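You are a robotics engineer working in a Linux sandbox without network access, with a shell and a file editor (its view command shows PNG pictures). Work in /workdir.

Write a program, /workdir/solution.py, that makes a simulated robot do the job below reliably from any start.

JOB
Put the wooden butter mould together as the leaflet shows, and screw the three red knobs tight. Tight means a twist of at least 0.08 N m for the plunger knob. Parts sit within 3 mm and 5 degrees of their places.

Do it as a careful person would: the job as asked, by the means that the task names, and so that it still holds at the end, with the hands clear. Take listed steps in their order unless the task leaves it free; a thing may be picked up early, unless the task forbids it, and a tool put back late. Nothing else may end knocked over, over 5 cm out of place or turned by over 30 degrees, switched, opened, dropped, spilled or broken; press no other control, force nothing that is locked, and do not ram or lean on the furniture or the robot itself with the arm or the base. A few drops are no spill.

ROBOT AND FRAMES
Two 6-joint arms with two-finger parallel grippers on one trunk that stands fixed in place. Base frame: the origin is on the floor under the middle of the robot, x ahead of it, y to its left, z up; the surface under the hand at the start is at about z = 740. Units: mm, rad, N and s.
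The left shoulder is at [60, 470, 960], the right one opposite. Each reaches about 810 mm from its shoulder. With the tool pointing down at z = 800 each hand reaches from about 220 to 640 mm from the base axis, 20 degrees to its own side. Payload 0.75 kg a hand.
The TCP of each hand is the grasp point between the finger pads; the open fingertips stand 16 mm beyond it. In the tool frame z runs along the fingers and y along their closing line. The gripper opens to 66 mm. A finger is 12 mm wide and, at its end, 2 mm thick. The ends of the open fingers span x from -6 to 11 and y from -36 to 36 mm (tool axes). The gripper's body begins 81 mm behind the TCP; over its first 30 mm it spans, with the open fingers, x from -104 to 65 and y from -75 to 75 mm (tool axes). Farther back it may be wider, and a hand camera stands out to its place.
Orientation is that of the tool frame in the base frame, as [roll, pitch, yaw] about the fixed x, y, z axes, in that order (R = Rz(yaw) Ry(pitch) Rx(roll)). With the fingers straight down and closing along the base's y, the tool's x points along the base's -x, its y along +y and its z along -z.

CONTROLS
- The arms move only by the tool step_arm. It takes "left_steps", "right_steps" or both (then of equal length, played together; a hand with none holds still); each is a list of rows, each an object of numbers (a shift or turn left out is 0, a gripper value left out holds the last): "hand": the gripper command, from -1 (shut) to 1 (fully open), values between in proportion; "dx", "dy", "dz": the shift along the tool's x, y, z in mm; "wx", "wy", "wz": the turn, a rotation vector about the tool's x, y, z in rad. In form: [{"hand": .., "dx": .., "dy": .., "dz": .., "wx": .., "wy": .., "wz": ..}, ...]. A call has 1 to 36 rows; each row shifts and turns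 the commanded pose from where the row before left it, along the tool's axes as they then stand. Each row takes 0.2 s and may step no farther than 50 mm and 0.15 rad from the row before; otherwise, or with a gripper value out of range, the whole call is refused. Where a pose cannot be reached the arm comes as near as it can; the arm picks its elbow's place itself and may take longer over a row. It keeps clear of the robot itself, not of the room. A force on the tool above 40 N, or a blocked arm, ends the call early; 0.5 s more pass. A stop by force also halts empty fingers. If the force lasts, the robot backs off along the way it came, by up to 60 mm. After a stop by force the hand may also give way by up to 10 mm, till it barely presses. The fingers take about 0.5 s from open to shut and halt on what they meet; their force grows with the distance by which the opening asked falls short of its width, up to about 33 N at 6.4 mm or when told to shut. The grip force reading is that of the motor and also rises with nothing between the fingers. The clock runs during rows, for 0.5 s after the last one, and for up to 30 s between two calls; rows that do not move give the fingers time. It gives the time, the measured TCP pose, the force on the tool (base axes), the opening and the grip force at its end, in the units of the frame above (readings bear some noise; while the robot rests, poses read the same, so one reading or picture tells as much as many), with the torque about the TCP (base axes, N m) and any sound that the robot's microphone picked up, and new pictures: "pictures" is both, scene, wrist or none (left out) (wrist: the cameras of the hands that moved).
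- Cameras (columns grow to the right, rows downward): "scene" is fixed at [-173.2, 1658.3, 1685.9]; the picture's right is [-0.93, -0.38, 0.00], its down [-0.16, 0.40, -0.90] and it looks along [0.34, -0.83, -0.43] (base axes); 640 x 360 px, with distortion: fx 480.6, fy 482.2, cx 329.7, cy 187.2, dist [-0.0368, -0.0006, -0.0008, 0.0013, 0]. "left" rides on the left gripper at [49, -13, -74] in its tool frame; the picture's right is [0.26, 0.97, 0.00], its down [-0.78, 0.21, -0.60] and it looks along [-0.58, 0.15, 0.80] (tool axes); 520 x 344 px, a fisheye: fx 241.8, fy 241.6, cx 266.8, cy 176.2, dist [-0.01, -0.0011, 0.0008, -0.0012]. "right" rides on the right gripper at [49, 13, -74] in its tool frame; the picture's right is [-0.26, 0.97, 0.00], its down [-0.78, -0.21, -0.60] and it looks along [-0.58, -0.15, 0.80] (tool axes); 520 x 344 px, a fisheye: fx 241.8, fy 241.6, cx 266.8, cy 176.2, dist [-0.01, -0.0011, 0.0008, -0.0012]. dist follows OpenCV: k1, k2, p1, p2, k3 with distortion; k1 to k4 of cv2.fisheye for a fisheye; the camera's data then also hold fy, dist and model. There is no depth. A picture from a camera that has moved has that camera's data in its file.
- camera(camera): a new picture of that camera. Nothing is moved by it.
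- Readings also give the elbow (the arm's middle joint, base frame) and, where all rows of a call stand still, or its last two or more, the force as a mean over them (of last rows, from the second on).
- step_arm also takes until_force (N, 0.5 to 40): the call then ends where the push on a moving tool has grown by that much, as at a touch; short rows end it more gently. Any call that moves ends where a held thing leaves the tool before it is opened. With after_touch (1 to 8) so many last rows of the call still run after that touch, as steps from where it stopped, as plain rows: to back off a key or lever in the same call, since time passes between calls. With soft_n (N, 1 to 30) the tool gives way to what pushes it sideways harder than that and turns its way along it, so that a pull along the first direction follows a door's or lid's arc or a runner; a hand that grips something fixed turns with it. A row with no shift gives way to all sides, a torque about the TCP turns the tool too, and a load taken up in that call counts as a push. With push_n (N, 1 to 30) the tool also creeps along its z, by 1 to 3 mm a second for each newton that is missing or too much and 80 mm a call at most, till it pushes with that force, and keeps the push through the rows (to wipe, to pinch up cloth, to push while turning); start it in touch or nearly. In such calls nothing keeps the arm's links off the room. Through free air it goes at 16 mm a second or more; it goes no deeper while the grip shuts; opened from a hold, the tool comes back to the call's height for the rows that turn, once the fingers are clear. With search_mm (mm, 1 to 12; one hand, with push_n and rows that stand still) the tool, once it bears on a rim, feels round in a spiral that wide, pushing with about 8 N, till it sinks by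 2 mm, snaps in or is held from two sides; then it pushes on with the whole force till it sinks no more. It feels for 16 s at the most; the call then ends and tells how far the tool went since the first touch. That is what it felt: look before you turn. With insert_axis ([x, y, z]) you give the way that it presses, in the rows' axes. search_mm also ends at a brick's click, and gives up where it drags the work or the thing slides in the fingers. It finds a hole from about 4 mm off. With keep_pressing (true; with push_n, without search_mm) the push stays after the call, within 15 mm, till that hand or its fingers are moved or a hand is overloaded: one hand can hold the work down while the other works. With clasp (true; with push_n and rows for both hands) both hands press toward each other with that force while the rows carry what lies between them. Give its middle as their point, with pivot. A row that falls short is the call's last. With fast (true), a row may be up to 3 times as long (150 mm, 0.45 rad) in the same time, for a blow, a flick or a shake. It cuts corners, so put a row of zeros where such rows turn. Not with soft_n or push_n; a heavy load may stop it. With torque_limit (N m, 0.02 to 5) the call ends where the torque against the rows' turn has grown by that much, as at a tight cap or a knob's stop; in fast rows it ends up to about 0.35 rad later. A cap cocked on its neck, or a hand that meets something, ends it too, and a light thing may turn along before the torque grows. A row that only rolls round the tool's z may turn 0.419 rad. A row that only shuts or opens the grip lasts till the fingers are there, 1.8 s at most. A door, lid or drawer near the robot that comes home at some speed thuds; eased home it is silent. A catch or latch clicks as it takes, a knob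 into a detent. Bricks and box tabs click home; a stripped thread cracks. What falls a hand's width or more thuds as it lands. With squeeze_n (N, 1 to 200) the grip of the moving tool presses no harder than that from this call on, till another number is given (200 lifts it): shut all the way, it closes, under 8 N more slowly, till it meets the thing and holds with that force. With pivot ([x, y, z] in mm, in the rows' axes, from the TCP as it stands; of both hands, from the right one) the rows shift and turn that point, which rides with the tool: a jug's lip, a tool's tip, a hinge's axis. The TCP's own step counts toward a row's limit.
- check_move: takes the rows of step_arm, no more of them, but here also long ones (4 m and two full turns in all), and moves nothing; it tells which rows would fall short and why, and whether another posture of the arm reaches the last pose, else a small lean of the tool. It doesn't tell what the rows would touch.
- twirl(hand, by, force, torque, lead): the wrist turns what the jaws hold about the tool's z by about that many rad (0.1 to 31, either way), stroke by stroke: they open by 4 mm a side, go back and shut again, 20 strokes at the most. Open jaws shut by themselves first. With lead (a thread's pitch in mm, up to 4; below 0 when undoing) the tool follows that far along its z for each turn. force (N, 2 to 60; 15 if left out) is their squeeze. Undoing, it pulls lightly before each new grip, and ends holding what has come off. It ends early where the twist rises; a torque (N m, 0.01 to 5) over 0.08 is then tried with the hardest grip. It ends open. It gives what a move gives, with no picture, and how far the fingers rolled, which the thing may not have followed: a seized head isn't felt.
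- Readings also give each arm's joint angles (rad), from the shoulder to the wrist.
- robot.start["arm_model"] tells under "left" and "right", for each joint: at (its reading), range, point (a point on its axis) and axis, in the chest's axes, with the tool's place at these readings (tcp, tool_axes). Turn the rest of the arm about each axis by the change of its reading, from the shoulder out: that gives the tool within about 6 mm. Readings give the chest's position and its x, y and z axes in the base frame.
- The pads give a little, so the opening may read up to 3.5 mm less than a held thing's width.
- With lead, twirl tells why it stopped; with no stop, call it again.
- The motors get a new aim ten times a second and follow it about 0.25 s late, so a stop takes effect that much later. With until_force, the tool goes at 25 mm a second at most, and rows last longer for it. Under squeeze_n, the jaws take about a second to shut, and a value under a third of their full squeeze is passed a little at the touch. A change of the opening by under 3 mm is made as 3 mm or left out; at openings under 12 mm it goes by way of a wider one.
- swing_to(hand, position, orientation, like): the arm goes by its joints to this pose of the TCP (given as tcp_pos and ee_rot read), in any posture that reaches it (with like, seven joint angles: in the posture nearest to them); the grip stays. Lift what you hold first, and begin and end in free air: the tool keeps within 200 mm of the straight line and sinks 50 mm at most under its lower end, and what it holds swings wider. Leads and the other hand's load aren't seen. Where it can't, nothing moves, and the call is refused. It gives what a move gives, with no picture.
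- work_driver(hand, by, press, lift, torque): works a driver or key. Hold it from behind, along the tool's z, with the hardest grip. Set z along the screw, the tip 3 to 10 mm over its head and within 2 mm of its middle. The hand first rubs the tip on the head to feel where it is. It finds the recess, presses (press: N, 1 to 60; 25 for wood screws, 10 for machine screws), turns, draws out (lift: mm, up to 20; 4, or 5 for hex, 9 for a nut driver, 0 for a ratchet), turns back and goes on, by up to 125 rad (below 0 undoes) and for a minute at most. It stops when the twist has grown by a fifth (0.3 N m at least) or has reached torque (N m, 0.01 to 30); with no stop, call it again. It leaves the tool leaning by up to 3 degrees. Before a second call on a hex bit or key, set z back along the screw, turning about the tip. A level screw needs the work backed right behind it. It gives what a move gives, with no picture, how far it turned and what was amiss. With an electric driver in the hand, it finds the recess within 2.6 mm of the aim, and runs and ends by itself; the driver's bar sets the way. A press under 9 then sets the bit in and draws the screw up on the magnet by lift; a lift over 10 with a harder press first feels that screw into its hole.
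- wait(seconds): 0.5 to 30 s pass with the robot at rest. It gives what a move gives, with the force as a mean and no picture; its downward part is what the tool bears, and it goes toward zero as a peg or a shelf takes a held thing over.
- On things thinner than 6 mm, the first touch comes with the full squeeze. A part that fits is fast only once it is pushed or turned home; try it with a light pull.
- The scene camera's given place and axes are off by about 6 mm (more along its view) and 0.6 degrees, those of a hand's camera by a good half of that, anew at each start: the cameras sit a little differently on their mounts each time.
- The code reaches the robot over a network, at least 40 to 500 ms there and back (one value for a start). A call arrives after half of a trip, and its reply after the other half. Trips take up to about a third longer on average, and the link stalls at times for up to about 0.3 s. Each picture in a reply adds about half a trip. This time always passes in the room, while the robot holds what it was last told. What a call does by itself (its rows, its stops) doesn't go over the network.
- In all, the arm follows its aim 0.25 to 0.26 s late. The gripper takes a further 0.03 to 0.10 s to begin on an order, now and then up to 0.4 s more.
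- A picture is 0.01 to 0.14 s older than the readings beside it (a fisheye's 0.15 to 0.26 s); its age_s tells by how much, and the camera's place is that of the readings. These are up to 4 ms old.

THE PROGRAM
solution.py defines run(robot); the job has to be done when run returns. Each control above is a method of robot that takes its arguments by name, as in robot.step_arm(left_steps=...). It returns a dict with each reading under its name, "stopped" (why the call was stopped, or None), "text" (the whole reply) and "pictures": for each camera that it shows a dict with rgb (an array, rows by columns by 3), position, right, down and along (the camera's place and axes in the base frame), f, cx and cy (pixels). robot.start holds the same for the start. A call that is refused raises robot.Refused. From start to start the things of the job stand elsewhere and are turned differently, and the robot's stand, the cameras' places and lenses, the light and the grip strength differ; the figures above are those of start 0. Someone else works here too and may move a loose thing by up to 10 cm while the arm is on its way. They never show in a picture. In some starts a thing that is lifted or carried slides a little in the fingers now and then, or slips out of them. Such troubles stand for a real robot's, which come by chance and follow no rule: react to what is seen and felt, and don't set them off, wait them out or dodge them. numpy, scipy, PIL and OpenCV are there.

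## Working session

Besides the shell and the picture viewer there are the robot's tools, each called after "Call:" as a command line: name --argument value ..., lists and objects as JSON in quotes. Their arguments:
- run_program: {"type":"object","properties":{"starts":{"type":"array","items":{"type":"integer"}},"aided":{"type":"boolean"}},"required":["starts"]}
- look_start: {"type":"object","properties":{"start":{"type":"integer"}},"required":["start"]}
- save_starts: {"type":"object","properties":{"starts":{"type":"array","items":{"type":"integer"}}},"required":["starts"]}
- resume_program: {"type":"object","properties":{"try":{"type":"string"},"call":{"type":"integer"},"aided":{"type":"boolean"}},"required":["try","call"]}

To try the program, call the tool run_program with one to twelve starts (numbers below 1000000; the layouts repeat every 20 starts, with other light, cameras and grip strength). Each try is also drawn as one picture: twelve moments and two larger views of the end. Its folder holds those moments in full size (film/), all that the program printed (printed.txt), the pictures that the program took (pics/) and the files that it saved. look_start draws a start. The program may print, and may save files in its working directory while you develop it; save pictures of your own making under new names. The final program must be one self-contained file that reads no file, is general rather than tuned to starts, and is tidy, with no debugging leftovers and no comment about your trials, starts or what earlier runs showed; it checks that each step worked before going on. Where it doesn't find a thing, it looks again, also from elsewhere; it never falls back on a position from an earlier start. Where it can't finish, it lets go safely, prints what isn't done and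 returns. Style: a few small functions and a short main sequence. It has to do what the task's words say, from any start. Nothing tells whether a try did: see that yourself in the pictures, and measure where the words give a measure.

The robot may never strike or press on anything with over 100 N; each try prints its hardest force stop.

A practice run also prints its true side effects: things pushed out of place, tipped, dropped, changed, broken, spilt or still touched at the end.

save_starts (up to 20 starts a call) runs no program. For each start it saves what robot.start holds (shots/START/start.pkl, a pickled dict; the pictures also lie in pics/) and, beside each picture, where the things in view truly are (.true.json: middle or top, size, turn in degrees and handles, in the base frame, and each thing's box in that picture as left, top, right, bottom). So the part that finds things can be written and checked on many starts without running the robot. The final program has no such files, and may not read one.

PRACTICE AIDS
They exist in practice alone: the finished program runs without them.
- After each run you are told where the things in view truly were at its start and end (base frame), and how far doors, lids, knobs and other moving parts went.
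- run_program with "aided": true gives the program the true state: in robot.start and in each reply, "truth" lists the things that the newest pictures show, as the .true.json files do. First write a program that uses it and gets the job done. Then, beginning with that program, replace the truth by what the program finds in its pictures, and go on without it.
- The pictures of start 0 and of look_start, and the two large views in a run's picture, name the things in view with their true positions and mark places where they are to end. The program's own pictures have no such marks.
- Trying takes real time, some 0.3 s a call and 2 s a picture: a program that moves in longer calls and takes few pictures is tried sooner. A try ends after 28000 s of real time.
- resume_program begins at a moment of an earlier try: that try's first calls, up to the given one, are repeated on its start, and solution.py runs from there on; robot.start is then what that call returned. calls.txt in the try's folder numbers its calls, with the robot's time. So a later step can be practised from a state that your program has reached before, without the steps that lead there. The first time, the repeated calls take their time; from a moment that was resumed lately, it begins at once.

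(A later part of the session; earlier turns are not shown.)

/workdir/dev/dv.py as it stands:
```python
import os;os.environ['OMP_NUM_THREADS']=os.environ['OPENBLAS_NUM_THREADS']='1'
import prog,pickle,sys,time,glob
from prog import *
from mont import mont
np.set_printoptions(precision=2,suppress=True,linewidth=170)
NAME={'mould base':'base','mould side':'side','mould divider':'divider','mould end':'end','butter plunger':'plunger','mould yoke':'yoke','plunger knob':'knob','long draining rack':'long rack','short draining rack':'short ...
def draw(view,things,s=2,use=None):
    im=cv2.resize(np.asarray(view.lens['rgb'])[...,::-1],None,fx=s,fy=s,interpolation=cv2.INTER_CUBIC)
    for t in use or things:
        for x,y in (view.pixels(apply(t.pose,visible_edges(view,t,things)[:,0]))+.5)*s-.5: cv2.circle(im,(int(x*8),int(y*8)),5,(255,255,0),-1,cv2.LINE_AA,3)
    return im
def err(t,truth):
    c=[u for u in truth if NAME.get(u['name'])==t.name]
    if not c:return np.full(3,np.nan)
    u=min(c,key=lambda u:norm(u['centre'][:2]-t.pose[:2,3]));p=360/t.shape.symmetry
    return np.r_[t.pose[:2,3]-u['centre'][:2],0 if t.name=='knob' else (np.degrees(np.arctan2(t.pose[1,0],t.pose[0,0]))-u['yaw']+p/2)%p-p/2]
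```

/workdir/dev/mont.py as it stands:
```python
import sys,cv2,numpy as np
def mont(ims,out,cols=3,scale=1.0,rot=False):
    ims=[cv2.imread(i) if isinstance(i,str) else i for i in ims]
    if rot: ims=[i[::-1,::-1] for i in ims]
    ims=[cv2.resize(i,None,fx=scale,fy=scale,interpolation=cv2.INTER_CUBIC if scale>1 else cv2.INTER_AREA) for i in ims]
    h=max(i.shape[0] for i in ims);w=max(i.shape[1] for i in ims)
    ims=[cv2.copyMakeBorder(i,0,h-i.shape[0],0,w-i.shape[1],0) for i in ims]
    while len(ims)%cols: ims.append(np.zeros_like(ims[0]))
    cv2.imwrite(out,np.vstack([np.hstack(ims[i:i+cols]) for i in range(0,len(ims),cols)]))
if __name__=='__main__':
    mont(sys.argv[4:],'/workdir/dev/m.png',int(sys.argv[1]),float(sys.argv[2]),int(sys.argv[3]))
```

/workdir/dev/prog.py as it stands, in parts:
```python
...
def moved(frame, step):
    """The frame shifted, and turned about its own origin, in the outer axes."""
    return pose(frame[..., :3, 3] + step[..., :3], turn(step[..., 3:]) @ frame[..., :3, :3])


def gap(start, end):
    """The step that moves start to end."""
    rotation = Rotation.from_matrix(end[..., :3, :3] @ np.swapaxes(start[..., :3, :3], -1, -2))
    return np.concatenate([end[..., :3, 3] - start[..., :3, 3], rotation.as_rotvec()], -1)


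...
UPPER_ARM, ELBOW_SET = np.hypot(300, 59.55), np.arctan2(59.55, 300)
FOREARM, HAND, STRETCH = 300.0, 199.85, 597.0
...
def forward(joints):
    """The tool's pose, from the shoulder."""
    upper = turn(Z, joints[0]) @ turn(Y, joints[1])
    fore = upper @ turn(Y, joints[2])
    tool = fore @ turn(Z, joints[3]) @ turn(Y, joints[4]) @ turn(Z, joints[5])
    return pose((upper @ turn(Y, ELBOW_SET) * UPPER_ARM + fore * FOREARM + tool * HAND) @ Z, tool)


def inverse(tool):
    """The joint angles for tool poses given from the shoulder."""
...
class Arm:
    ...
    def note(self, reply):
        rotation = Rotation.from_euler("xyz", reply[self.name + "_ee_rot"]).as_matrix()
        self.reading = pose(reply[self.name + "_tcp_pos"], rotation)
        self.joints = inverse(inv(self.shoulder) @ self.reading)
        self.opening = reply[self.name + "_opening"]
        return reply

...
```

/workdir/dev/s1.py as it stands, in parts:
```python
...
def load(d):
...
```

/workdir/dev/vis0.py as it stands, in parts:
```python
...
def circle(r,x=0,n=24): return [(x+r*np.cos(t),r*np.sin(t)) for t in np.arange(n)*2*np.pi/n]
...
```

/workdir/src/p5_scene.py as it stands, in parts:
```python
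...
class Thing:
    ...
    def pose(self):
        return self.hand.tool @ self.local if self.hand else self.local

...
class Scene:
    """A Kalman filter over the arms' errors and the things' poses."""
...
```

```bash
cd /workdir; cat > dev/ev.sh <<'E'
#!/bin/sh
# brief event list of a run folder
for d in "$@"; do echo "== $d"; grep -v -E '\]      +(m|l) |look (left|right) \[\]|^  |release|took' $d/trace.txt | sed 's/array(//g; s/np.float64//g' | cut -c1-${W:-170}; done
E
chmod +x dev/ev.sh; dev/ev.sh runs/012_start7 runs/012_start13 runs/012_start4; dev/ev.sh runs/012_start0 | head -70
```

```text
== runs/012_start7
[36 t76] map [('base', [398.0, 62.0]), ('long rack', [434.0, 388.0]), ('short rack', [497.0, -179.0]), ('yoke', [565.0, 180.0]), ('plunger', [533.0, 356.0]), ('plunger', 
[36 t76] take ('base', 'left', [397.94,  62.42, 740.  ]), 'tilt', 0, 'goal', [277.94, -21.58, 740.  ]))
[61 t133] take ('side', 'left', [412.38, 385.1 , 748.  ]), 'tilt', 0, 'goal', [302.08, -22.3 , 755.  ]))
[79 t159] wiggle 2
[83 t166] wiggle 3
[87 t173] wiggle 4
[99 t190] wiggle 2
[103 t197] wiggle 3
[107 t204] wiggle 4
[115 t217]   sits side False [-10.85   0.62   3.54   2.87  -0.03 179.85] [ -1.17 -10.81   3.54  -1.83   0.12  -0.14]
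[115 t217] Traceback (most recent call last):
<run_path>.Unfinished: the side does not sit

[115 t217] cpu 27.952463453
== runs/012_start13
[36 t79] map [('base', [412.0, 65.0]), ('long rack', [505.0, 364.0]), ('short rack', [442.0, -183.0]), ('yoke', [621.0, 40.0]), ('plunger', [631.0, 313.0]), ('plunger', [
[36 t79] take ('base', 'left', [411.85,  64.96, 740.  ]), 'tilt', 0, 'goal', [267.85, -19.04, 740.  ]))
[41 t112] PRINT Trying again: the base is not where it was.
[41 t112] locate base
[45 t119]   look left ['base']
[48 t124]   look left ['base']
[51 t128]   look left ['base']
[51 t128]   located base [319.66  68.97 740.    -0.     0.   -54.26]
[51 t128] take ('base', 'left', [319.66,  68.97, 740.  ]), 'tilt', 0, 'goal', [259.66, -15.03, 740.  ]))
[75 t163] take ('side', 'left', [486.3 , 361.94, 748.  ]), 'tilt', 0, 'goal', [223.3 , -13.37, 755.  ]))
[98 t198]   sits side True [0.38 0.88 1.7  0.49 0.71 0.01] [ 0.89 -0.35  1.7   0.72 -0.46  0.01]
[98 t198] take ('side', 'left', [528.49, 358.4 , 748.  ]), 'tilt', 0, 'goal', [284.13, -11.15, 755.  ]))
[119 t231]   sits side True [ 0.97 -1.48  0.79  0.55  0.53 -0.56] [-1.43 -1.04  0.79  0.55 -0.52 -0.56]
[119 t231] take ('divider', 'right', [ 375.48, -184.85,  748.  ]), 'tilt', 0, 'goal', [253.37,  18.32, 762.  ]))
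[154 t282]   sits divider True [  0.77  -0.33  -0.06   0.18  -0.5  179.55] [ 0.34  0.93 -0.06  0.12 -0.32 -0.46]
[154 t282] take ('divider', 'right', [ 419.79, -186.57,  748.  ]), 'tilt', 0, 'goal', [255.4 , -44.75, 762.  ]))
[173 t311] wiggle 2
[180 t322] wiggle 3
[184 t330] wiggle 4
[192 t343]   sits divider True [   1.37    0.09    0.27   -0.07    0.17 -179.8 ] [ 0.54 -0.13  0.27  0.05 -0.1   0.21]
[192 t343] take ('end', 'right', [ 462.83, -188.56,  748.  ]), 'tilt', 5, 'goal', [251.84,  79.29, 762.  ]))
[212 t373] wiggle 2
[218 t383] wiggle 3
[227 t396]   sits end True [-0.87  0.82 -0.07  0.03  0.17 -0.65] [ 0.44  1.45 -0.07  0.17 -0.02 -0.65]
[227 t396] take ('end', 'right', [ 504.15, -191.15,  748.  ]), 'tilt', 0, 'goal', [ 258.06, -106.15,  762.  ]))
[252 t432] wiggle 2
[266 t450]   sits end True [  -1.64    0.66   -0.16    0.06    0.83 -179.78] [ 1.06  0.76 -0.16 -0.02 -0.53  0.23]
[266 t450] take ('plunger', 'left', [392.44, 425.72, 740.  ]), 'tilt', 0, 'goal', [252.78,  51.11, 762.  ]))
[314 t512] Traceback (most recent call last):
<run_path>.Unfinished: the plunger does not sit

[314 t512] cpu 52.904811795
== runs/012_start4
[36 t72] map [('base', [402.0, 11.0]), ('long rack', [474.0, 393.0]), ('short rack', [391.0, -219.0]), ('yoke', [482.0, 200.0]), ('plunger', [644.0, -33.0]), ('plunger', 
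[36 t72] take ('base', 'left', [402.24,  11.03, 740.  ]), 'tilt', 0, 'goal', [342.24, -12.97, 740.  ]))
[57 t123] take ('side', 'left', [451.64, 394.26, 748.  ]), 'tilt', 0, 'goal', [345.8 ,  11.12, 755.  ]))
[75 t147] wiggle 2
[79 t154] wiggle 3
[83 t160] wiggle 4
[101 t183]   sits side True [ 0.31  0.55  2.   -0.24 -0.64  0.28] [-0.45 -0.44  2.    0.41  0.55  0.28]
[101 t183] take ('side', 'left', [493.04, 392.57, 748.  ]), 'tilt', 0, 'goal', [331.16, -48.95, 755.  ]))
[122 t212]   sits side True [  0.6    0.32   0.75   0.81   0.08 179.8 ] [-0.67 -0.15  0.75 -0.09 -0.51 -0.21]
[122 t212] take ('divider', 'right', [ 322.66, -222.25,  748.  ]), 'tilt', 0, 'goal', [370.73, -28.9 , 762.  ]))
[150 t249] wiggle 2
[156 t258] wiggle 3
[159 t264] wiggle 4
[164 t274]   sits divider True [-1.06 -0.66 -0.09 -0.71 -0.22  0.07] [ 0.85  0.61 -0.09  0.74  0.01  0.07]
[164 t274] take ('divider', 'right', [ 366.76, -219.29,  748.  ]), 'tilt', 0, 'goal', [311.48, -12.54, 762.  ]))
[193 t304] wiggle 2
[205 t319]   sits divider True [-0.1  -0.11  0.01 -0.35 -0.23 -0.33] [-0.86  0.44  0.01  0.4   0.12 -0.33]
[205 t319] take ('end', 'right', [ 409.24, -216.97,  748.  ]), 'tilt', 0, 'goal', [430.26, -47.49, 762.  ]))
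[226 t344] wiggle 2
[231 t351] wiggle 3
[239 t363]   sits end True [-0.37 -0.55  0.18 -0.32  0.09 -0.18] [ 0.5   0.64  0.18  0.28 -0.18 -0.18]
[239 t363] take ('end', 'right', [ 451.6 , -214.98,  748.  ]), 'tilt', 0, 'goal', [251.14,   4.51, 762.  ]))
[275 t401]   sits end True [-0.21 -1.4  -0.35 -0.24 -0.05 -0.48] [ 0.5   0.83 -0.35  0.25 -0.02 -0.48]
[275 t401] take ('plunger', 'left', [599.55, 559.27, 740.  ]), 'tilt', 15, 'goal', [399.8 , -38.87, 762.  ]))
[300 t436] wiggle 2
[304 t443] wiggle 3
[306 t448] wiggle 4
[319 t464] wiggle 2
[322 t470] wiggle 3
[326 t477] wiggle 4
[340 t493] wiggle 2
[344 t500] wiggle 3
[348 t506] wiggle 4
[364 t523] PRINT Trying again: the plunger does not go in.
[378 t540] take ('plunger', 'left', [472.39,  88.53, 740.  ]), 'tilt', 15, 'goal', [400.54, -38.33, 762.  ]))
[407 t569] wiggle 2
[416 t580] wiggle 3
[421 t588] wiggle 4
[435 t605] wiggle 2
[438 t611] wiggle 3
[440 t616] wiggle 4
[451 t630] wiggle 2
[457 t639] wiggle 3
[460 t645] wiggle 4
[467 t654] PRINT Trying again: the plunger does not go in.
[480 t670] take ('plunger', 'left', [470.56,  87.71, 740.  ]), 'tilt', 15, 'goal', [399.32, -37.91, 762.  ]))
[503 t696] wiggle 2
[506 t702] wiggle 3
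[508 t708] wiggle 4
[517 t720] wiggle 2
[520 t726] wiggle 3
[524 t733] wiggle 4
[547 t757] wiggle 2
[555 t769]   sits plunger False [  2.24  -1.97   1.65  -0.3   -0.66 -90.26] [-2.56  2.05  1.65  0.65  0.05 -0.26]
[555 t769] Traceback (most recent call last):
<run_path>.Unfinished: the plunger does not sit

[555 t769] cpu 65.40230779800001
== runs/012_start0
[36 t76] map [('base', [444.0, 52.0]), ('long rack', [527.0, 408.0]), ('short rack', [524.0, -195.0]), ('yoke', [638.0, 102.0]), ('plunger', [0.0, 0.0]), ('plunger', [266
[36 t76] locate plunger
[40 t105]   look left ['plunger', 'plunger']
[43 t110]   look left ['plunger', 'plunger']
[46 t114]   look left ['plunger', 'plunger']
[83 t196]   look left ['plunger', 'plunger']
[86 t201]   look left ['plunger', 'plunger']
[89 t206]   look left ['plunger', 'plunger']
[89 t206]   located plunger [744.68 404.78 740.     0.     0.   132.97]
[89 t206] locate plunger
[92 t217]   look left ['plunger']
[95 t221]   look left ['plunger']
[98 t225]   look left ['plunger']
[135 t308]   look left ['plunger']
[138 t312]   look left ['plunger']
[141 t317]   look left ['plunger']
[141 t317]   located plunger [777.33 240.74 740.    -0.     0.   130.74]
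[141 t317] take ('base', 'left', [443.83,  52.4 , 740.  ]), 'tilt', 0, 'goal', [311.83, -43.6 , 740.  ]))
[166 t357] take ('side', 'left', [507.1 , 399.74, 748.  ]), 'tilt', 0, 'goal', [338.12, -52.16, 755.  ]))
[189 t391]   sits side True [ -0.64   0.2    0.94  -0.33   0.43 179.88] [-0.48 -0.46  0.94  0.05 -0.34 -0.13]
[189 t391] take ('side', 'left', [549.43, 398.14, 748.  ]), 'tilt', 0, 'goal', [285.5 , -21.57, 755.  ]))
[210 t423]   sits side True [ -0.06   0.89   0.92  -0.78   0.2  179.76] [-0.81  0.38  0.92  0.37 -0.35 -0.25]
[210 t423] take ('divider', 'right', [ 455.55, -203.58,  748.  ]), 'tilt', 0, 'goal', [297.16, -63.53, 762.  ]))
[227 t454] wiggle 2
[256 t486]   sits divider True [-0.51 -0.33 -0.4  -0.63 -0.35  0.46] [ 0.55 -1.37 -0.4  -0.   -0.73  0.46]
[256 t486] take ('divider', 'right', [ 499.88, -203.88,  748.  ]), 'tilt', 0, 'goal', [328.34,  -8.15, 762.  ]))
[273 t515] wiggle 2
[291 t537]   sits divider True [ 1.08 -0.11 -0.11 -0.43 -0.22  0.32] [ 0.91  0.57 -0.11 -0.02 -0.49  0.32]
[291 t537] take ('end', 'right', [ 542.8 , -204.24,  748.  ]), 'tilt', 0, 'goal', [ 267.31, -117.2 ,  762.  ]))
[321 t576]   sits end True [  1.04   0.33   0.16  -0.07   0.25 179.71] [-0.14  0.62  0.16 -0.04 -0.16 -0.3 ]
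[321 t576] take ('end', 'right', [ 583.47, -204.64,  748.  ]), 'tilt', 10, 'goal', [357.66,  45.95, 762.  ]))
[342 t605] wiggle 2
[346 t612] wiggle 3
[353 t622] wiggle 4
[358 t633]   sits end True [   0.77    0.83   -0.19    0.25   -0.26 -179.96] [ 0.01  0.73 -0.19  0.06 -0.22  0.05]
[358 t633] take ('plunger', 'left', [265.6, 269.6, 740. ]), 'tilt', 10, 'goal', [282.57, -90.32, 762.  ]))
[379 t667] wiggle 2
[387 t678] wiggle 3
[392 t686] wiggle 4
[404 t703] wiggle 2
[406 t709] wiggle 3
[409 t715] wiggle 4
[418 t728] wiggle 2
[423 t737] wiggle 3
[427 t744] wiggle 4
[430 t750] PRINT Trying again: the plunger does not go in.
[446 t770] take ('plunger', 'left', [261.69, 208.57, 740.  ]), 'tilt', 10, 'goal', [282.59, -89.69, 762.  ]))
[465 t795] wiggle 2
[469 t802] wiggle 3
[473 t810] wiggle 4
[482 t823] wiggle 2
[492 t836] wiggle 3
[496 t843] wiggle 4
[507 t859] wiggle 2
[510 t865] wiggle 3
[514 t872] wiggle 4
[524 t885] PRINT Trying again: the plunger does not go in.
[540 t905] take ('plunger', 'left', [260.82, 208.73, 740.  ]), 'tilt', 10, 'goal', [282.14, -89.81, 762.  ]))
[554 t926] wiggle 2
[561 t936] wiggle 3
[565 t943] wiggle 4
[573 t956] wiggle 2
[577 t963] wiggle 3
[583 t972] wiggle 4
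[594 t987] wiggle 2
[598 t995] wiggle 3
[603 t1003] wiggle 4
[610 t1013] PRINT Trying again: the plunger does not go in.
[629 t1036] take ('plunger', 'left', [260.44, 208.23, 740.  ]), 'tilt', 10, 'goal', [281.67, -90.9 , 762.  ]))
```

```bash
cd /workdir; cat > dev/tr.sh <<'E'
#!/bin/sh
# tr.sh run from to
awk -v a=$2 -v b=$3 '{n=substr($1,2)+0} n>=a&&n<=b' runs/$1/trace.txt | cut -c1-${W:-150}
E
chmod +x dev/tr.sh; dev/tr.sh 012_start7 70 115; dev/tr.sh 012_start4 284 310
```

```text
[70 t146]   took 11.1 [-0.02  0.    0.36 -0.    0.09  0.  ]
[74 t154]   look left []
[74 t154]      m side True [0.69 0.99 0.3 ] [ 0.11 -0.06 -0.73  0.21 -0.09  0.05]
[74 t154]      m base True [0.72 0.95 1.54] [ 0.16 -0.33  0.   -0.   -0.   -0.1 ]
[75 t156]        l [-0.09  0.76  9.57 -0.05  0.33 -0.06] F [1.7, -2.2, 1.7] lead [-3. -8. -0.  5. -7. -7.]
[76 t156]        l [ 0.48 -0.81  6.49 -0.17 -0.18  0.2 ] F [-0.5, 2.3, 3.7] lead [-3. -5.  1.  4. -7. -3.]
[77 t157]        l [ 0.36 -0.98  4.77 -0.35 -0.24  0.1 ] F [2.5, -4.8, 10.0] lead [-2. -2. -5.  3.  3.  0.]
[78 t158]        l [ 0.36 -0.98  4.77 -0.35 -0.24  0.1 ] F [-4.1, 8.4, 5.5] lead [ -1.   4. -10.   2.   9.   3.]
[79 t159]        l [ 0.3  -0.83  4.78 -0.18 -0.19  0.03] F [-4.2, 10.2, 7.1] lead [ -1.   8. -10.  -0.   9.   5.]
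[79 t159] wiggle 2
[81 t164]        l [ 0.5  -0.78  4.61  0.11 -0.09 -0.1 ] F [3.2, -5.1, 13.3] lead [  0.   0.  11.  -3. -10.   3.]
[82 t165]        l [ 0.6  -0.93  4.59 -0.07 -0.19 -0.09] F [3.3, -6.0, 15.5] lead [  1.   1.  16.  -6. -14.   3.]
[83 t166]        l [ 0.41 -1.04  4.61 -0.18  0.04 -0.09] F [0.0, -0.9, 14.7] lead [  0.   2.  22.  -3. -18.  -0.]
[83 t166] wiggle 3
[85 t172]        l [ 0.52 -1.19  4.07 -0.47 -0.17 -0.01] F [4.7, -6.3, 16.7] lead [ 0. 12.  8. -3. -2.  3.]
[86 t172]        l [ 0.52 -1.09  4.07 -0.47 -0.17 -0.01] F [-3.0, 6.4, 13.5] lead [ 0. 19.  2. -2.  6.  2.]
[87 t173]        l [ 0.41 -0.89  4.09 -0.35 -0.06  0.04] F [-0.8, 1.3, 13.7] lead [-1. 24. -0. -0. 10.  2.]
[87 t173] wiggle 4
[89 t179]        l [ 0.4  -0.64  3.31 -0.05  0.04  0.08] F [2.2, -4.6, 20.2] lead [-1. 16. 19.  1. -9.  2.]
[90 t180]        l [ 0.52 -0.85  3.19 -0.29 -0.07  0.04] F [2.7, -4.8, 22.2] lead [-2. 20. 18.  2. -7.  2.]
[91 t181]        l [ 0.52 -0.9   3.08 -0.35 -0.07  0.05] F [-0.1, -0.9, 20.8] lead [-3. 25. 16.  4. -4.  1.]
[95 t186]   look left []
[95 t186]      m side True [0.68 0.99 1.79] [-1.67 -0.1  -0.58  0.31 -2.26  0.09]
[95 t186]      m base True [0.72 0.96 0.88] [-0.2   0.71  0.    0.   -0.    0.01]
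[96 t187]        l [-0.06  4.51  3.15  0.62  0.14 -0.01] F [-4.3, 9.9, 4.7] lead [-2. -3. -5. -2. -1. -2.]
[97 t188]        l [ 0.64  3.04  3.35  0.5   0.15 -0.02] F [-4.2, 12.4, 8.9] lead [ -5.   1.  -5.  -4. -13.  -5.]
[98 t189]        l [ 1.01 -0.26  3.01 -0.13  0.01  0.1 ] F [-5.1, 12.6, 10.0] lead [ -7.   3.  -3.  -2. -16.  -6.]
[99 t190]        l [ 1.22 -1.1   2.89 -0.31 -0.1   0.11] F [-1.0, 5.2, 13.0] lead [ -8.   5.   0.  -2. -15.  -6.]
[99 t190] wiggle 2
[101 t195]        l [ 0.79 -2.87  2.95 -0.55 -0.37  0.05] F [-1.1, 8.8, 9.1] lead [-3. 10. -4. -8.  5.  1.]
[102 t196]        l [ 0.32 -2.48  2.98 -0.31 -0.21  0.1 ] F [-1.6, 6.7, 9.1] lead [-1. 10.  5. -9.  3.  5.]
[103 t197]        l [ 0.23 -2.39  3.   -0.31 -0.09 -0.01] F [3.4, -5.4, 11.8] lead [ 0.  9. 14. -8.  1.  6.]
[103 t197] wiggle 3
[105 t202]        l [-0.65 -1.54  2.32 -0.3   0.13 -0.17] F [1.3, -1.5, 10.5] lead [-2. 17.  4.  3.  9. -5.]
[106 t203]        l [-0.56 -1.33  2.31 -0.19  0.01 -0.18] F [1.5, -4.6, 10.6] lead [-0. 19.  7.  5.  7. -8.]
[107 t204]        l [-0.36 -1.27  2.28 -0.14 -0.22 -0.12] F [1.2, -4.3, 14.0] lead [ 2. 22.  8.  2.  6. -6.]
[107 t204] wiggle 4
[109 t210]        l [-0.18  0.6   1.51  0.1  -0.01 -0.01] F [-0.9, 0.4, 16.3] lead [ 3. 26.  3. -2.  1.  1.]
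[110 t210]        l [ 0.12  0.41  1.41  0.1  -0.   -0.01] F [-3.9, 8.8, 18.1] lead [ 2. 29.  5. -3. -5.  1.]
[111 t211]        l [ 0.22  0.31  1.31  0.1  -0.   -0.01] F [0.9, -0.2, 24.3] lead [  2.  31.   8.  -4. -11.   0.]
[111 t211] release side
[115 t217]   look left []
[115 t217]      m base True [ 0.71  0.99 14.97] [ 1.14  9.54  0.   -0.    0.    0.05]
[115 t217]      m side True [ 0.73  0.99 17.25] [-0.56 -3.96  2.23 -1.92  0.12 -0.06]
[115 t217]   sits side False [-10.85   0.62   3.54   2.87  -0.03 179.85] [ -1.17 -10.81   3.54  -1.83   0.12  -0.14]
[115 t217] Traceback (most recent call last):
[115 t217] cpu 27.952463453
[285 t418]   took 14.7 [ 0.46 -0.   -0.   -0.   -0.16  0.  ]
[288 t426]   look left []
[288 t426]      m plunger True [0.69 0.65 0.62] [-0.13 -0.18  0.09  0.49 -0.35 -0.03]
[288 t426]      m base True [0.67 0.82 1.12] [-0.13  1.37  0.    0.    0.   -0.45]
[288 t426]      m side True [0.71 0.94 0.57] [-0.53 -0.27  0.    0.    0.   -0.02]
[288 t426]      m side True [0.74 0.95 0.1 ] [-0.15  0.15  0.    0.   -0.    0.07]
[288 t426]      m divider True [0.75 0.97 0.53] [ 0.19 -0.45  0.   -0.    0.    0.16]
[288 t426]      m end True [0.66 0.96 1.16] [ 0.35 -0.55  0.    0.    0.    0.25]
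[289 t427]        l [ -0.36   0.87 102.15   0.05   0.09   0.22] F [-8.5, 14.0, -3.3] lead [ -5.   5. -38.   1.  18.   5.]
[290 t428]        l [  0.34  -0.33 101.64   0.14   0.17   0.23] F [-8.3, 14.4, -3.9] lead [ -6.  -7. -11.   1.  -2.   7.]
[291 t429]        l [-0.39 -0.22 94.94  0.35  0.12 -0.4 ] F [5.8, -9.5, 2.0] lead [ -5. -35.   5.   1. -13.   0.]
[292 t430]        l [-2.22  2.48 79.23  0.87  0.51 -0.06] F [10.4, -15.0, 0.0] lead [ -4. -44. -11.   1.  -5.   1.]
[293 t430]        l [-0.38 -0.43 75.4   0.18 -0.07  0.12] F [10.1, -14.4, 0.5] lead [ -1. -49.  -7.  -3.  -6.   6.]
[294 t431]        l [ 0.19 -1.65 72.82 -0.05 -0.27 -0.11] F [9.4, -14.7, -1.1] lead [  1. -52.   6.  -7. -13.   6.]
[295 t432]        l [-1.56 -1.09 70.21 -0.08  0.21 -0.07] F [9.2, -15.0, 0.1] lead [  3. -54.   8.  -3. -14.   6.]
[296 t433]        l [-1.53 -0.47 67.51 -0.08  0.21 -0.03] F [9.0, -15.8, -0.5] lead [  4. -53.   3.   0. -11.   6.]
[297 t434]        l [-0.31 -0.26 66.01 -0.17  0.13 -0.01] F [9.7, -15.5, 0.0] lead [  3. -51.   1.   4. -10.   5.]
[298 t434]        l [ 1.29  0.63 61.8   0.02 -0.37 -0.05] F [0.5, -1.2, -3.5] lead [  3. -46.  -5.  -1.  -5.   5.]
[299 t435]        l [ 1.55  0.96 62.61  0.06 -0.33 -0.06] F [-0.5, 0.9, -3.4] lead [  2. -42.  -5.  -6.  -7.   3.]
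[300 t436]        l [ 0.46 -0.19 62.79 -0.24 -0.07 -0.04] F [5.1, -8.5, -0.5] lead [  1. -37.  -8.  -5.  -5.   2.]
[300 t436] wiggle 2
[302 t441]        l [ 1.48 -0.27 64.25 -0.21 -0.27 -0.01] F [5.4, -8.6, 0.2] lead [  0. -35.  -0.  -2.  -8.  -1.]
[303 t442]        l [ 0.04 -0.88 64.11 -0.3   0.02  0.03] F [0.7, -1.9, -2.7] lead [ -0. -32.   0.   1.  -6.  -2.]
[304 t443]        l [ 0.04 -0.88 64.11 -0.3   0.02  0.03] F [5.1, -7.1, 1.1] lead [ -1. -30.   1.   4.  -6.  -2.]
[304 t443] wiggle 3
[306 t448]        l [-0.56 -0.96 62.08 -0.23 -0.07 -0.04] F [1.8, -3.6, 0.4] lead [  4. -21.  -5.  -4.  -6.  -1.]
[306 t448] wiggle 4
[308 t454]        l [ 0.83  1.59 50.42  0.17 -0.1   0.13] F [6.0, -11.3, 0.7] lead [  1. -30. -11.  -3.  -0.   2.]
[309 t454]        l [ 0.9   1.61 49.89  0.17 -0.25  0.29] F [3.2, -3.4, 0.4] lead [  1. -24. -16.  -9.  -1.   8.]
[310 t455]        l [ 0.05 -0.73 48.81 -0.3   0.    0.07] F [5.6, -8.5, 1.3] lead [  0. -21. -20.  -7.   4.   8.]
```

```bash
cd /workdir/dev; cat > fr1.py <<'E'
from dv import *
def series(d):
    L=pickle.load(open(d+'/log.pkl','rb'))
    class R: start=L[0][2]
    s=Scene(R);out=[]
    for i,(n,kw,r) in enumerate(L[1:],1):
        for a,arm in enumerate(s.arms):
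            q0=arm.joints;sh=inv(arm.shoulder);c0=cp=inverse(sh@arm.aim)
            if n=='swing_to' and kw['hand']==arm.name:
                arm.aim=pose(kw['position'],Rotation.from_euler('xyz',kw['orientation']).as_matrix());arm.aim_known=True;arm.note(r)
            rows=kw.get(arm.name+'_steps')
            if rows:
                for w in rows:
                    v=np.array([w.get(k,0) for k in('dx','dy','dz','wx','wy','wz')],float)
                    if v.any(): cp=inverse(sh@arm.aim);arm.aim=arm.aim@moved(pose(),v)
                arm.note(r)
                if r['stopped']:arm.aim_known=False
                if arm.aim_known and 'dx' in rows[0]: out.append(np.r_[i,a,len(rows),arm.opening,q0,arm.joints,cp,inverse(sh@arm.aim),r[arm.name+'_ft_force'],r[arm.name+'_ft_torque']])
    return np.array(out)
if __name__=='__main__':
    D={d:series(d) for d in sys.argv[1:]};pickle.dump(D,open('fr.pkl','wb'))
    L=pickle.load(open(sys.argv[1]+'/log.pkl','rb'));print(L[74][2]['truth'][:2])
E
python3 fr1.py ../runs/012_start{7,13,0,4} ../runs/010_start{0,2,3,4,5,6,8,10,11,12}
cat > fr2.py <<'E'
from dv import *
D=pickle.load(open('fr.pkl','rb'));im=np.full((1000,1500,3),255,np.uint8)
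cols=[(0,0,255),(0,160,0),(255,0,0),(200,0,200)]+[(120,120,120)]*20
for (d,A),c in zip(D.items(),cols):
  for r in A:
    q0,q,cp,cm=r[4:28].reshape(4,6);T=forward(q);w=T[:3,3]-T[:3,2]*HAND;e=np.sin(q[1]+ELBOW_SET)*UPPER_ARM
    xs=[norm(w[:2])/600,(norm(w[:2])+.3*e)/700,(norm(w[:2])-e)/310]+[norm(w[:2])/600]*3
    for j in range(6):
        dq=q[j]-q0[j];dc=cm[j]-cp[j]
        if abs(dq)>.002 and dq*dc>0:
            p=(int(j%3*500+xs[j]*480),int(j//3*500+(150 if j==1 else 250)-(cm[j]-q[j])*(5000 if j==1 else 10000)))
            cv2.circle(im,p,2,c,-1 if dq>0 else 1) if dq>0 else cv2.drawMarker(im,p,c,0,5)
for j in range(6):
  for v in range(-60,30,10) if j==1 else range(-20,21,10):
    y=int(j//3*500+(150 if j==1 else 250)-v*(5 if j==1 else 10));cv2.putText(im,str(v),(j%3*500,y),0,.4,(0,0,0));cv2.line(im,(j%3*500+30,y),(j%3*500+490,y),(220,220,220))
cv2.imwrite('m.png',im)
E
python3 fr2.py
```

```text
[{'name': 'mould base', 'centre': [269.0, -7.0, 751.0], 'size': [280.0, 130.0, 23.0], 'yaw': -93.0, 'tilt': 0, 'foot_top_z': [740.0, 763.0]}, {'name': 'mould side', 'centre': [297.0, -15.0, 796.0], 'size': [230.0, 12.0, 56.0], 'yaw': -93.0, 'tilt': 2, 'foot_top_z': [765.0, 827.0]}]
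```

View /workdir/dev/m.png

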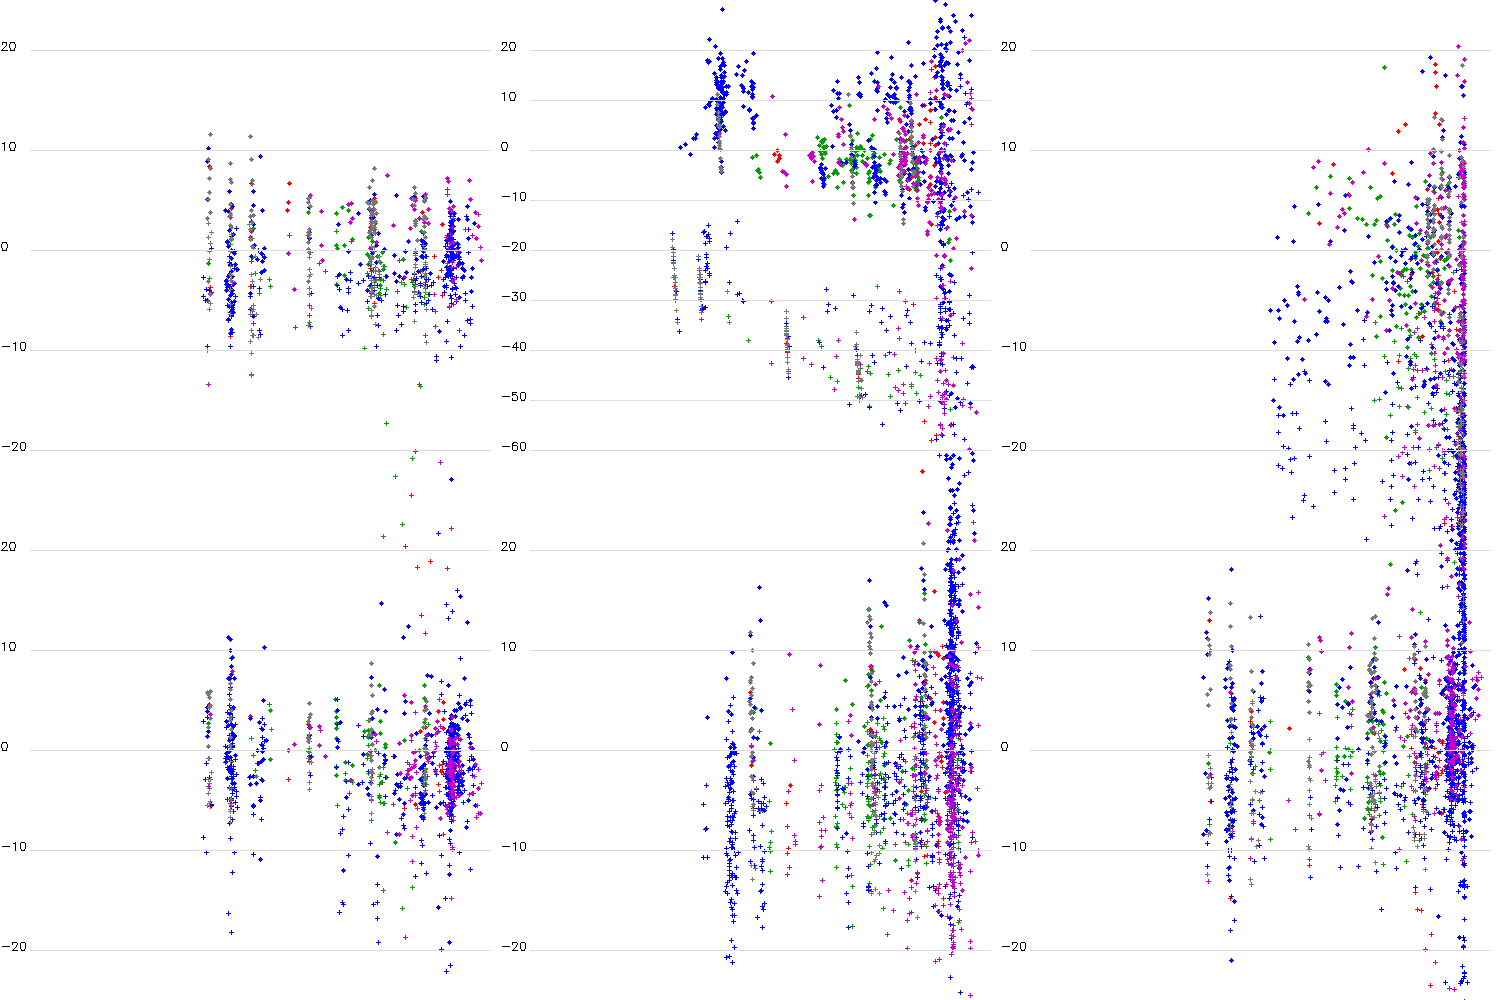

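```bash
cd /workdir/dev; cat > fr2.py <<'E'
from dv import *
D=pickle.load(open('fr.pkl','rb'));im=np.full((1000,1500,3),255,np.uint8)
cols=[(0,0,255),(0,160,0),(255,0,0),(200,0,200)]+[(120,120,120)]*20
def jac(q): 
    T=forward(q);return np.array([gap(T,forward(q+e)) for e in 1e-6*np.eye(6)]).T/1e-6*np.array([1e-3]*3+[1]*3)[:,None]
sc=[200,30,60,400,400,1000]
if __name__=='__main__':
 for (d,A),c in zip(D.items(),cols):
  TT=[];LL=[]
  for r in A:
    q0,q,cp,cm=r[4:28].reshape(4,6);T=forward(q);w=T[:3,3]-T[:3,2]*HAND;e=np.sin(q[1]+ELBOW_SET)*UPPER_ARM
    tau=jac(q).T@r[28:34];TT.append(tau);LL.append(cm-q)
    xs=[norm(w[:2])/600]*6
    for j in range(6):
        dq=q[j]-q0[j];dc=cm[j]-cp[j]
        if abs(dq)>.002 and dq*dc>0 and (r[3]>60 or T[2,3]-forward(q0)[2,3]<-3.5):
            p=(int(j%3*500+xs[j]*480),int(j//3*500+250-tau[j]*sc[j]))
            cv2.circle(im,p,2,c,-1) if dq>0 else cv2.drawMarker(im,p,c,0,5)
  TT=np.array(TT);LL=np.array(LL);k=(A[1:,2]==1)&(A[1:,1]==A[:-1,1])
  if k.sum()>20:
    a,b=np.diff(TT,axis=0)[k],np.diff(LL,axis=0)[k];K=(a*b).sum(0)/(b*b).sum(0);print(d,K,((a-K*b).std(0)),(a-K*b).std(0)/K*1e3)
 for j in range(6):
  for v in range(-240,241,60):
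    y=int(j//3*500+250-v);cv2.putText(im,'%.2f'%(v/sc[j]),(j%3*500,y),0,.4,(0,0,0));cv2.line(im,(j%3*500+30,y),(j%3*500+490,y),(220,220,220))
 cv2.imwrite('m.png',im)
E
python3 fr2.py
```

```text
../runs/012_start7 [-136.86  -65.93 -191.72  -13.03  -15.95   -3.67] [0.39 2.11 2.37 0.18 1.31 0.04] [ -2.82 -31.98 -12.34 -13.79 -81.86 -12.06]
../runs/012_start13 [ -47.98  -53.5  -115.57   -3.44  -26.98  -11.23] [0.38 1.19 1.58 0.16 0.97 0.05] [ -7.89 -22.3  -13.68 -46.1  -35.94  -4.69]
../runs/012_start0 [-31.83   5.63 -32.57  -3.44 -14.08  -1.71] [0.43 1.6  2.23 0.15 1.6  0.04] [ -13.57  284.33  -68.53  -44.66 -113.91  -22.74]
../runs/012_start4 [-61.89  -2.31 -30.38  -4.24  -5.95  -0.56] [0.48 1.94 2.53 0.16 1.68 0.04] [  -7.77 -837.01  -83.37  -38.45 -282.02  -63.91]
```

View /workdir/dev/m.png

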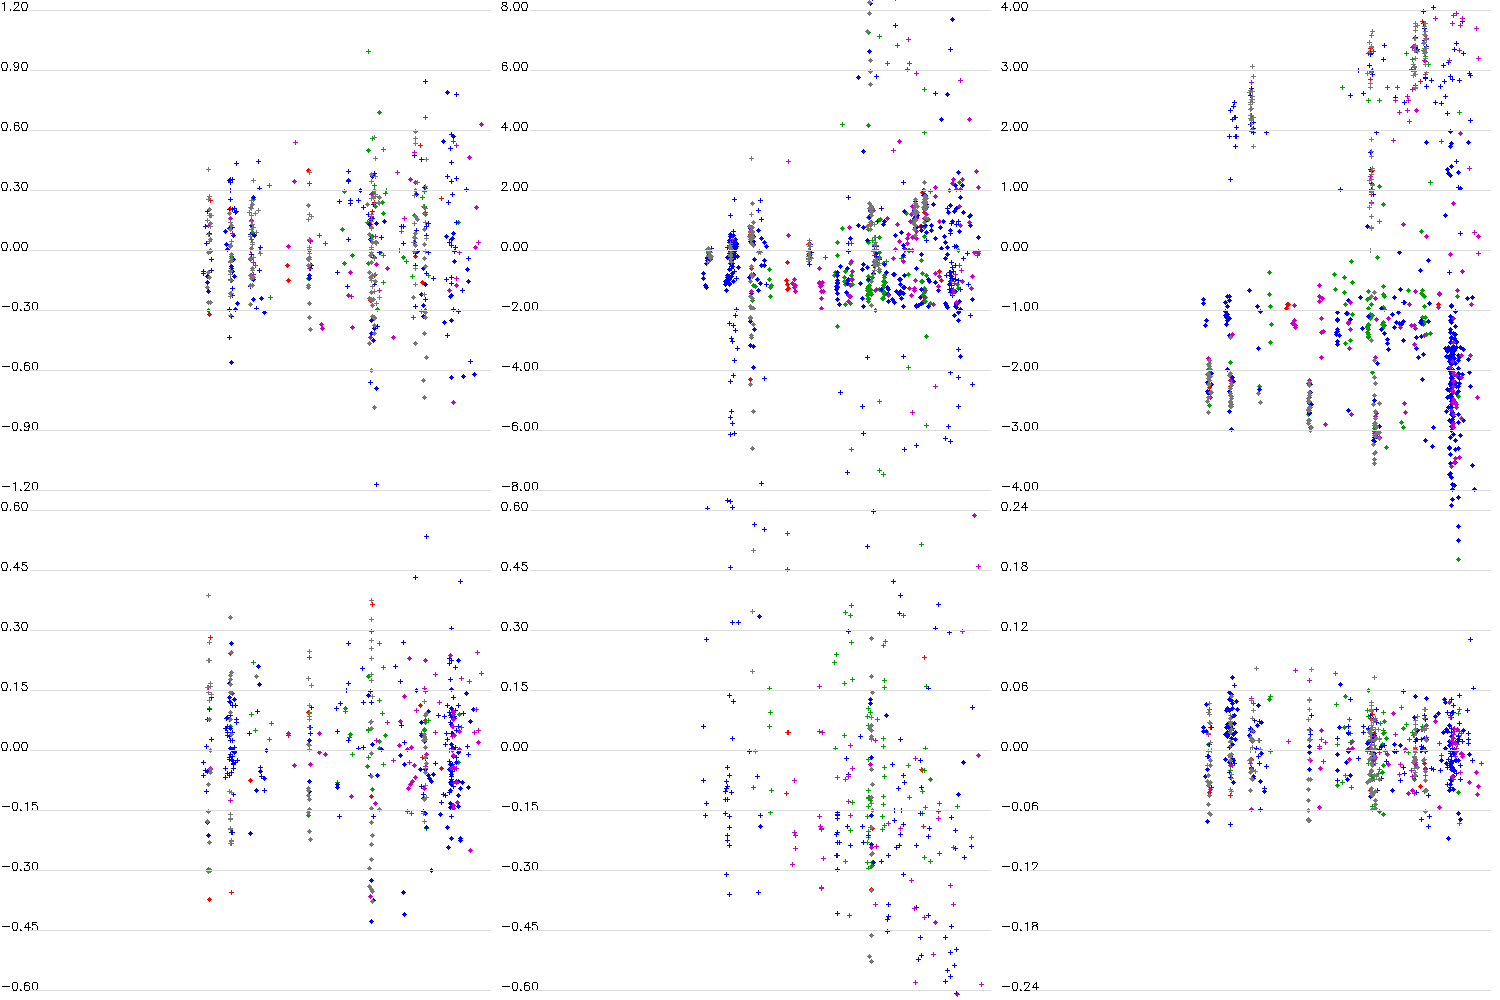

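```bash
cd /workdir/dev; sed -i 's/tau=jac(q).T@r\[28:34\]/tau=np.r_[jac(q)[:3,:3].T@r[28:31],r[30],(jac(q)[3:,4:].T@r[31:34])]/; s/sc=\[200,30,60,400,400,1000\]/sc=[200,60,60,20,400,1000]/' fr2.py; python3 fr2.py
```

```text
../runs/012_start7 [-140.91  -61.84 -204.85 -295.81  -12.64   -3.67] [0.4  2.3  2.53 2.52 0.23 0.04] [ -2.81 -37.12 -12.36  -8.5  -18.37 -12.06]
../runs/012_start13 [ -40.65  -56.64 -126.79   78.13  -12.05  -11.23] [0.37 1.29 1.69 1.97 0.18 0.05] [ -9.07 -22.85 -13.29  25.22 -15.26  -4.69]
../runs/012_start0 [-31.86   5.38 -34.21 -41.79  -2.82  -1.71] [0.43 1.72 2.35 2.29 0.17 0.04] [-13.58 319.81 -68.57 -54.86 -60.44 -22.74]
../runs/012_start4 [-62.62  -1.01 -32.47 111.83  -5.18  -0.56] [0.49 2.08 2.67 2.57 0.2  0.04] [   -7.79 -2062.11   -82.32    22.95   -39.42   -63.91]
```

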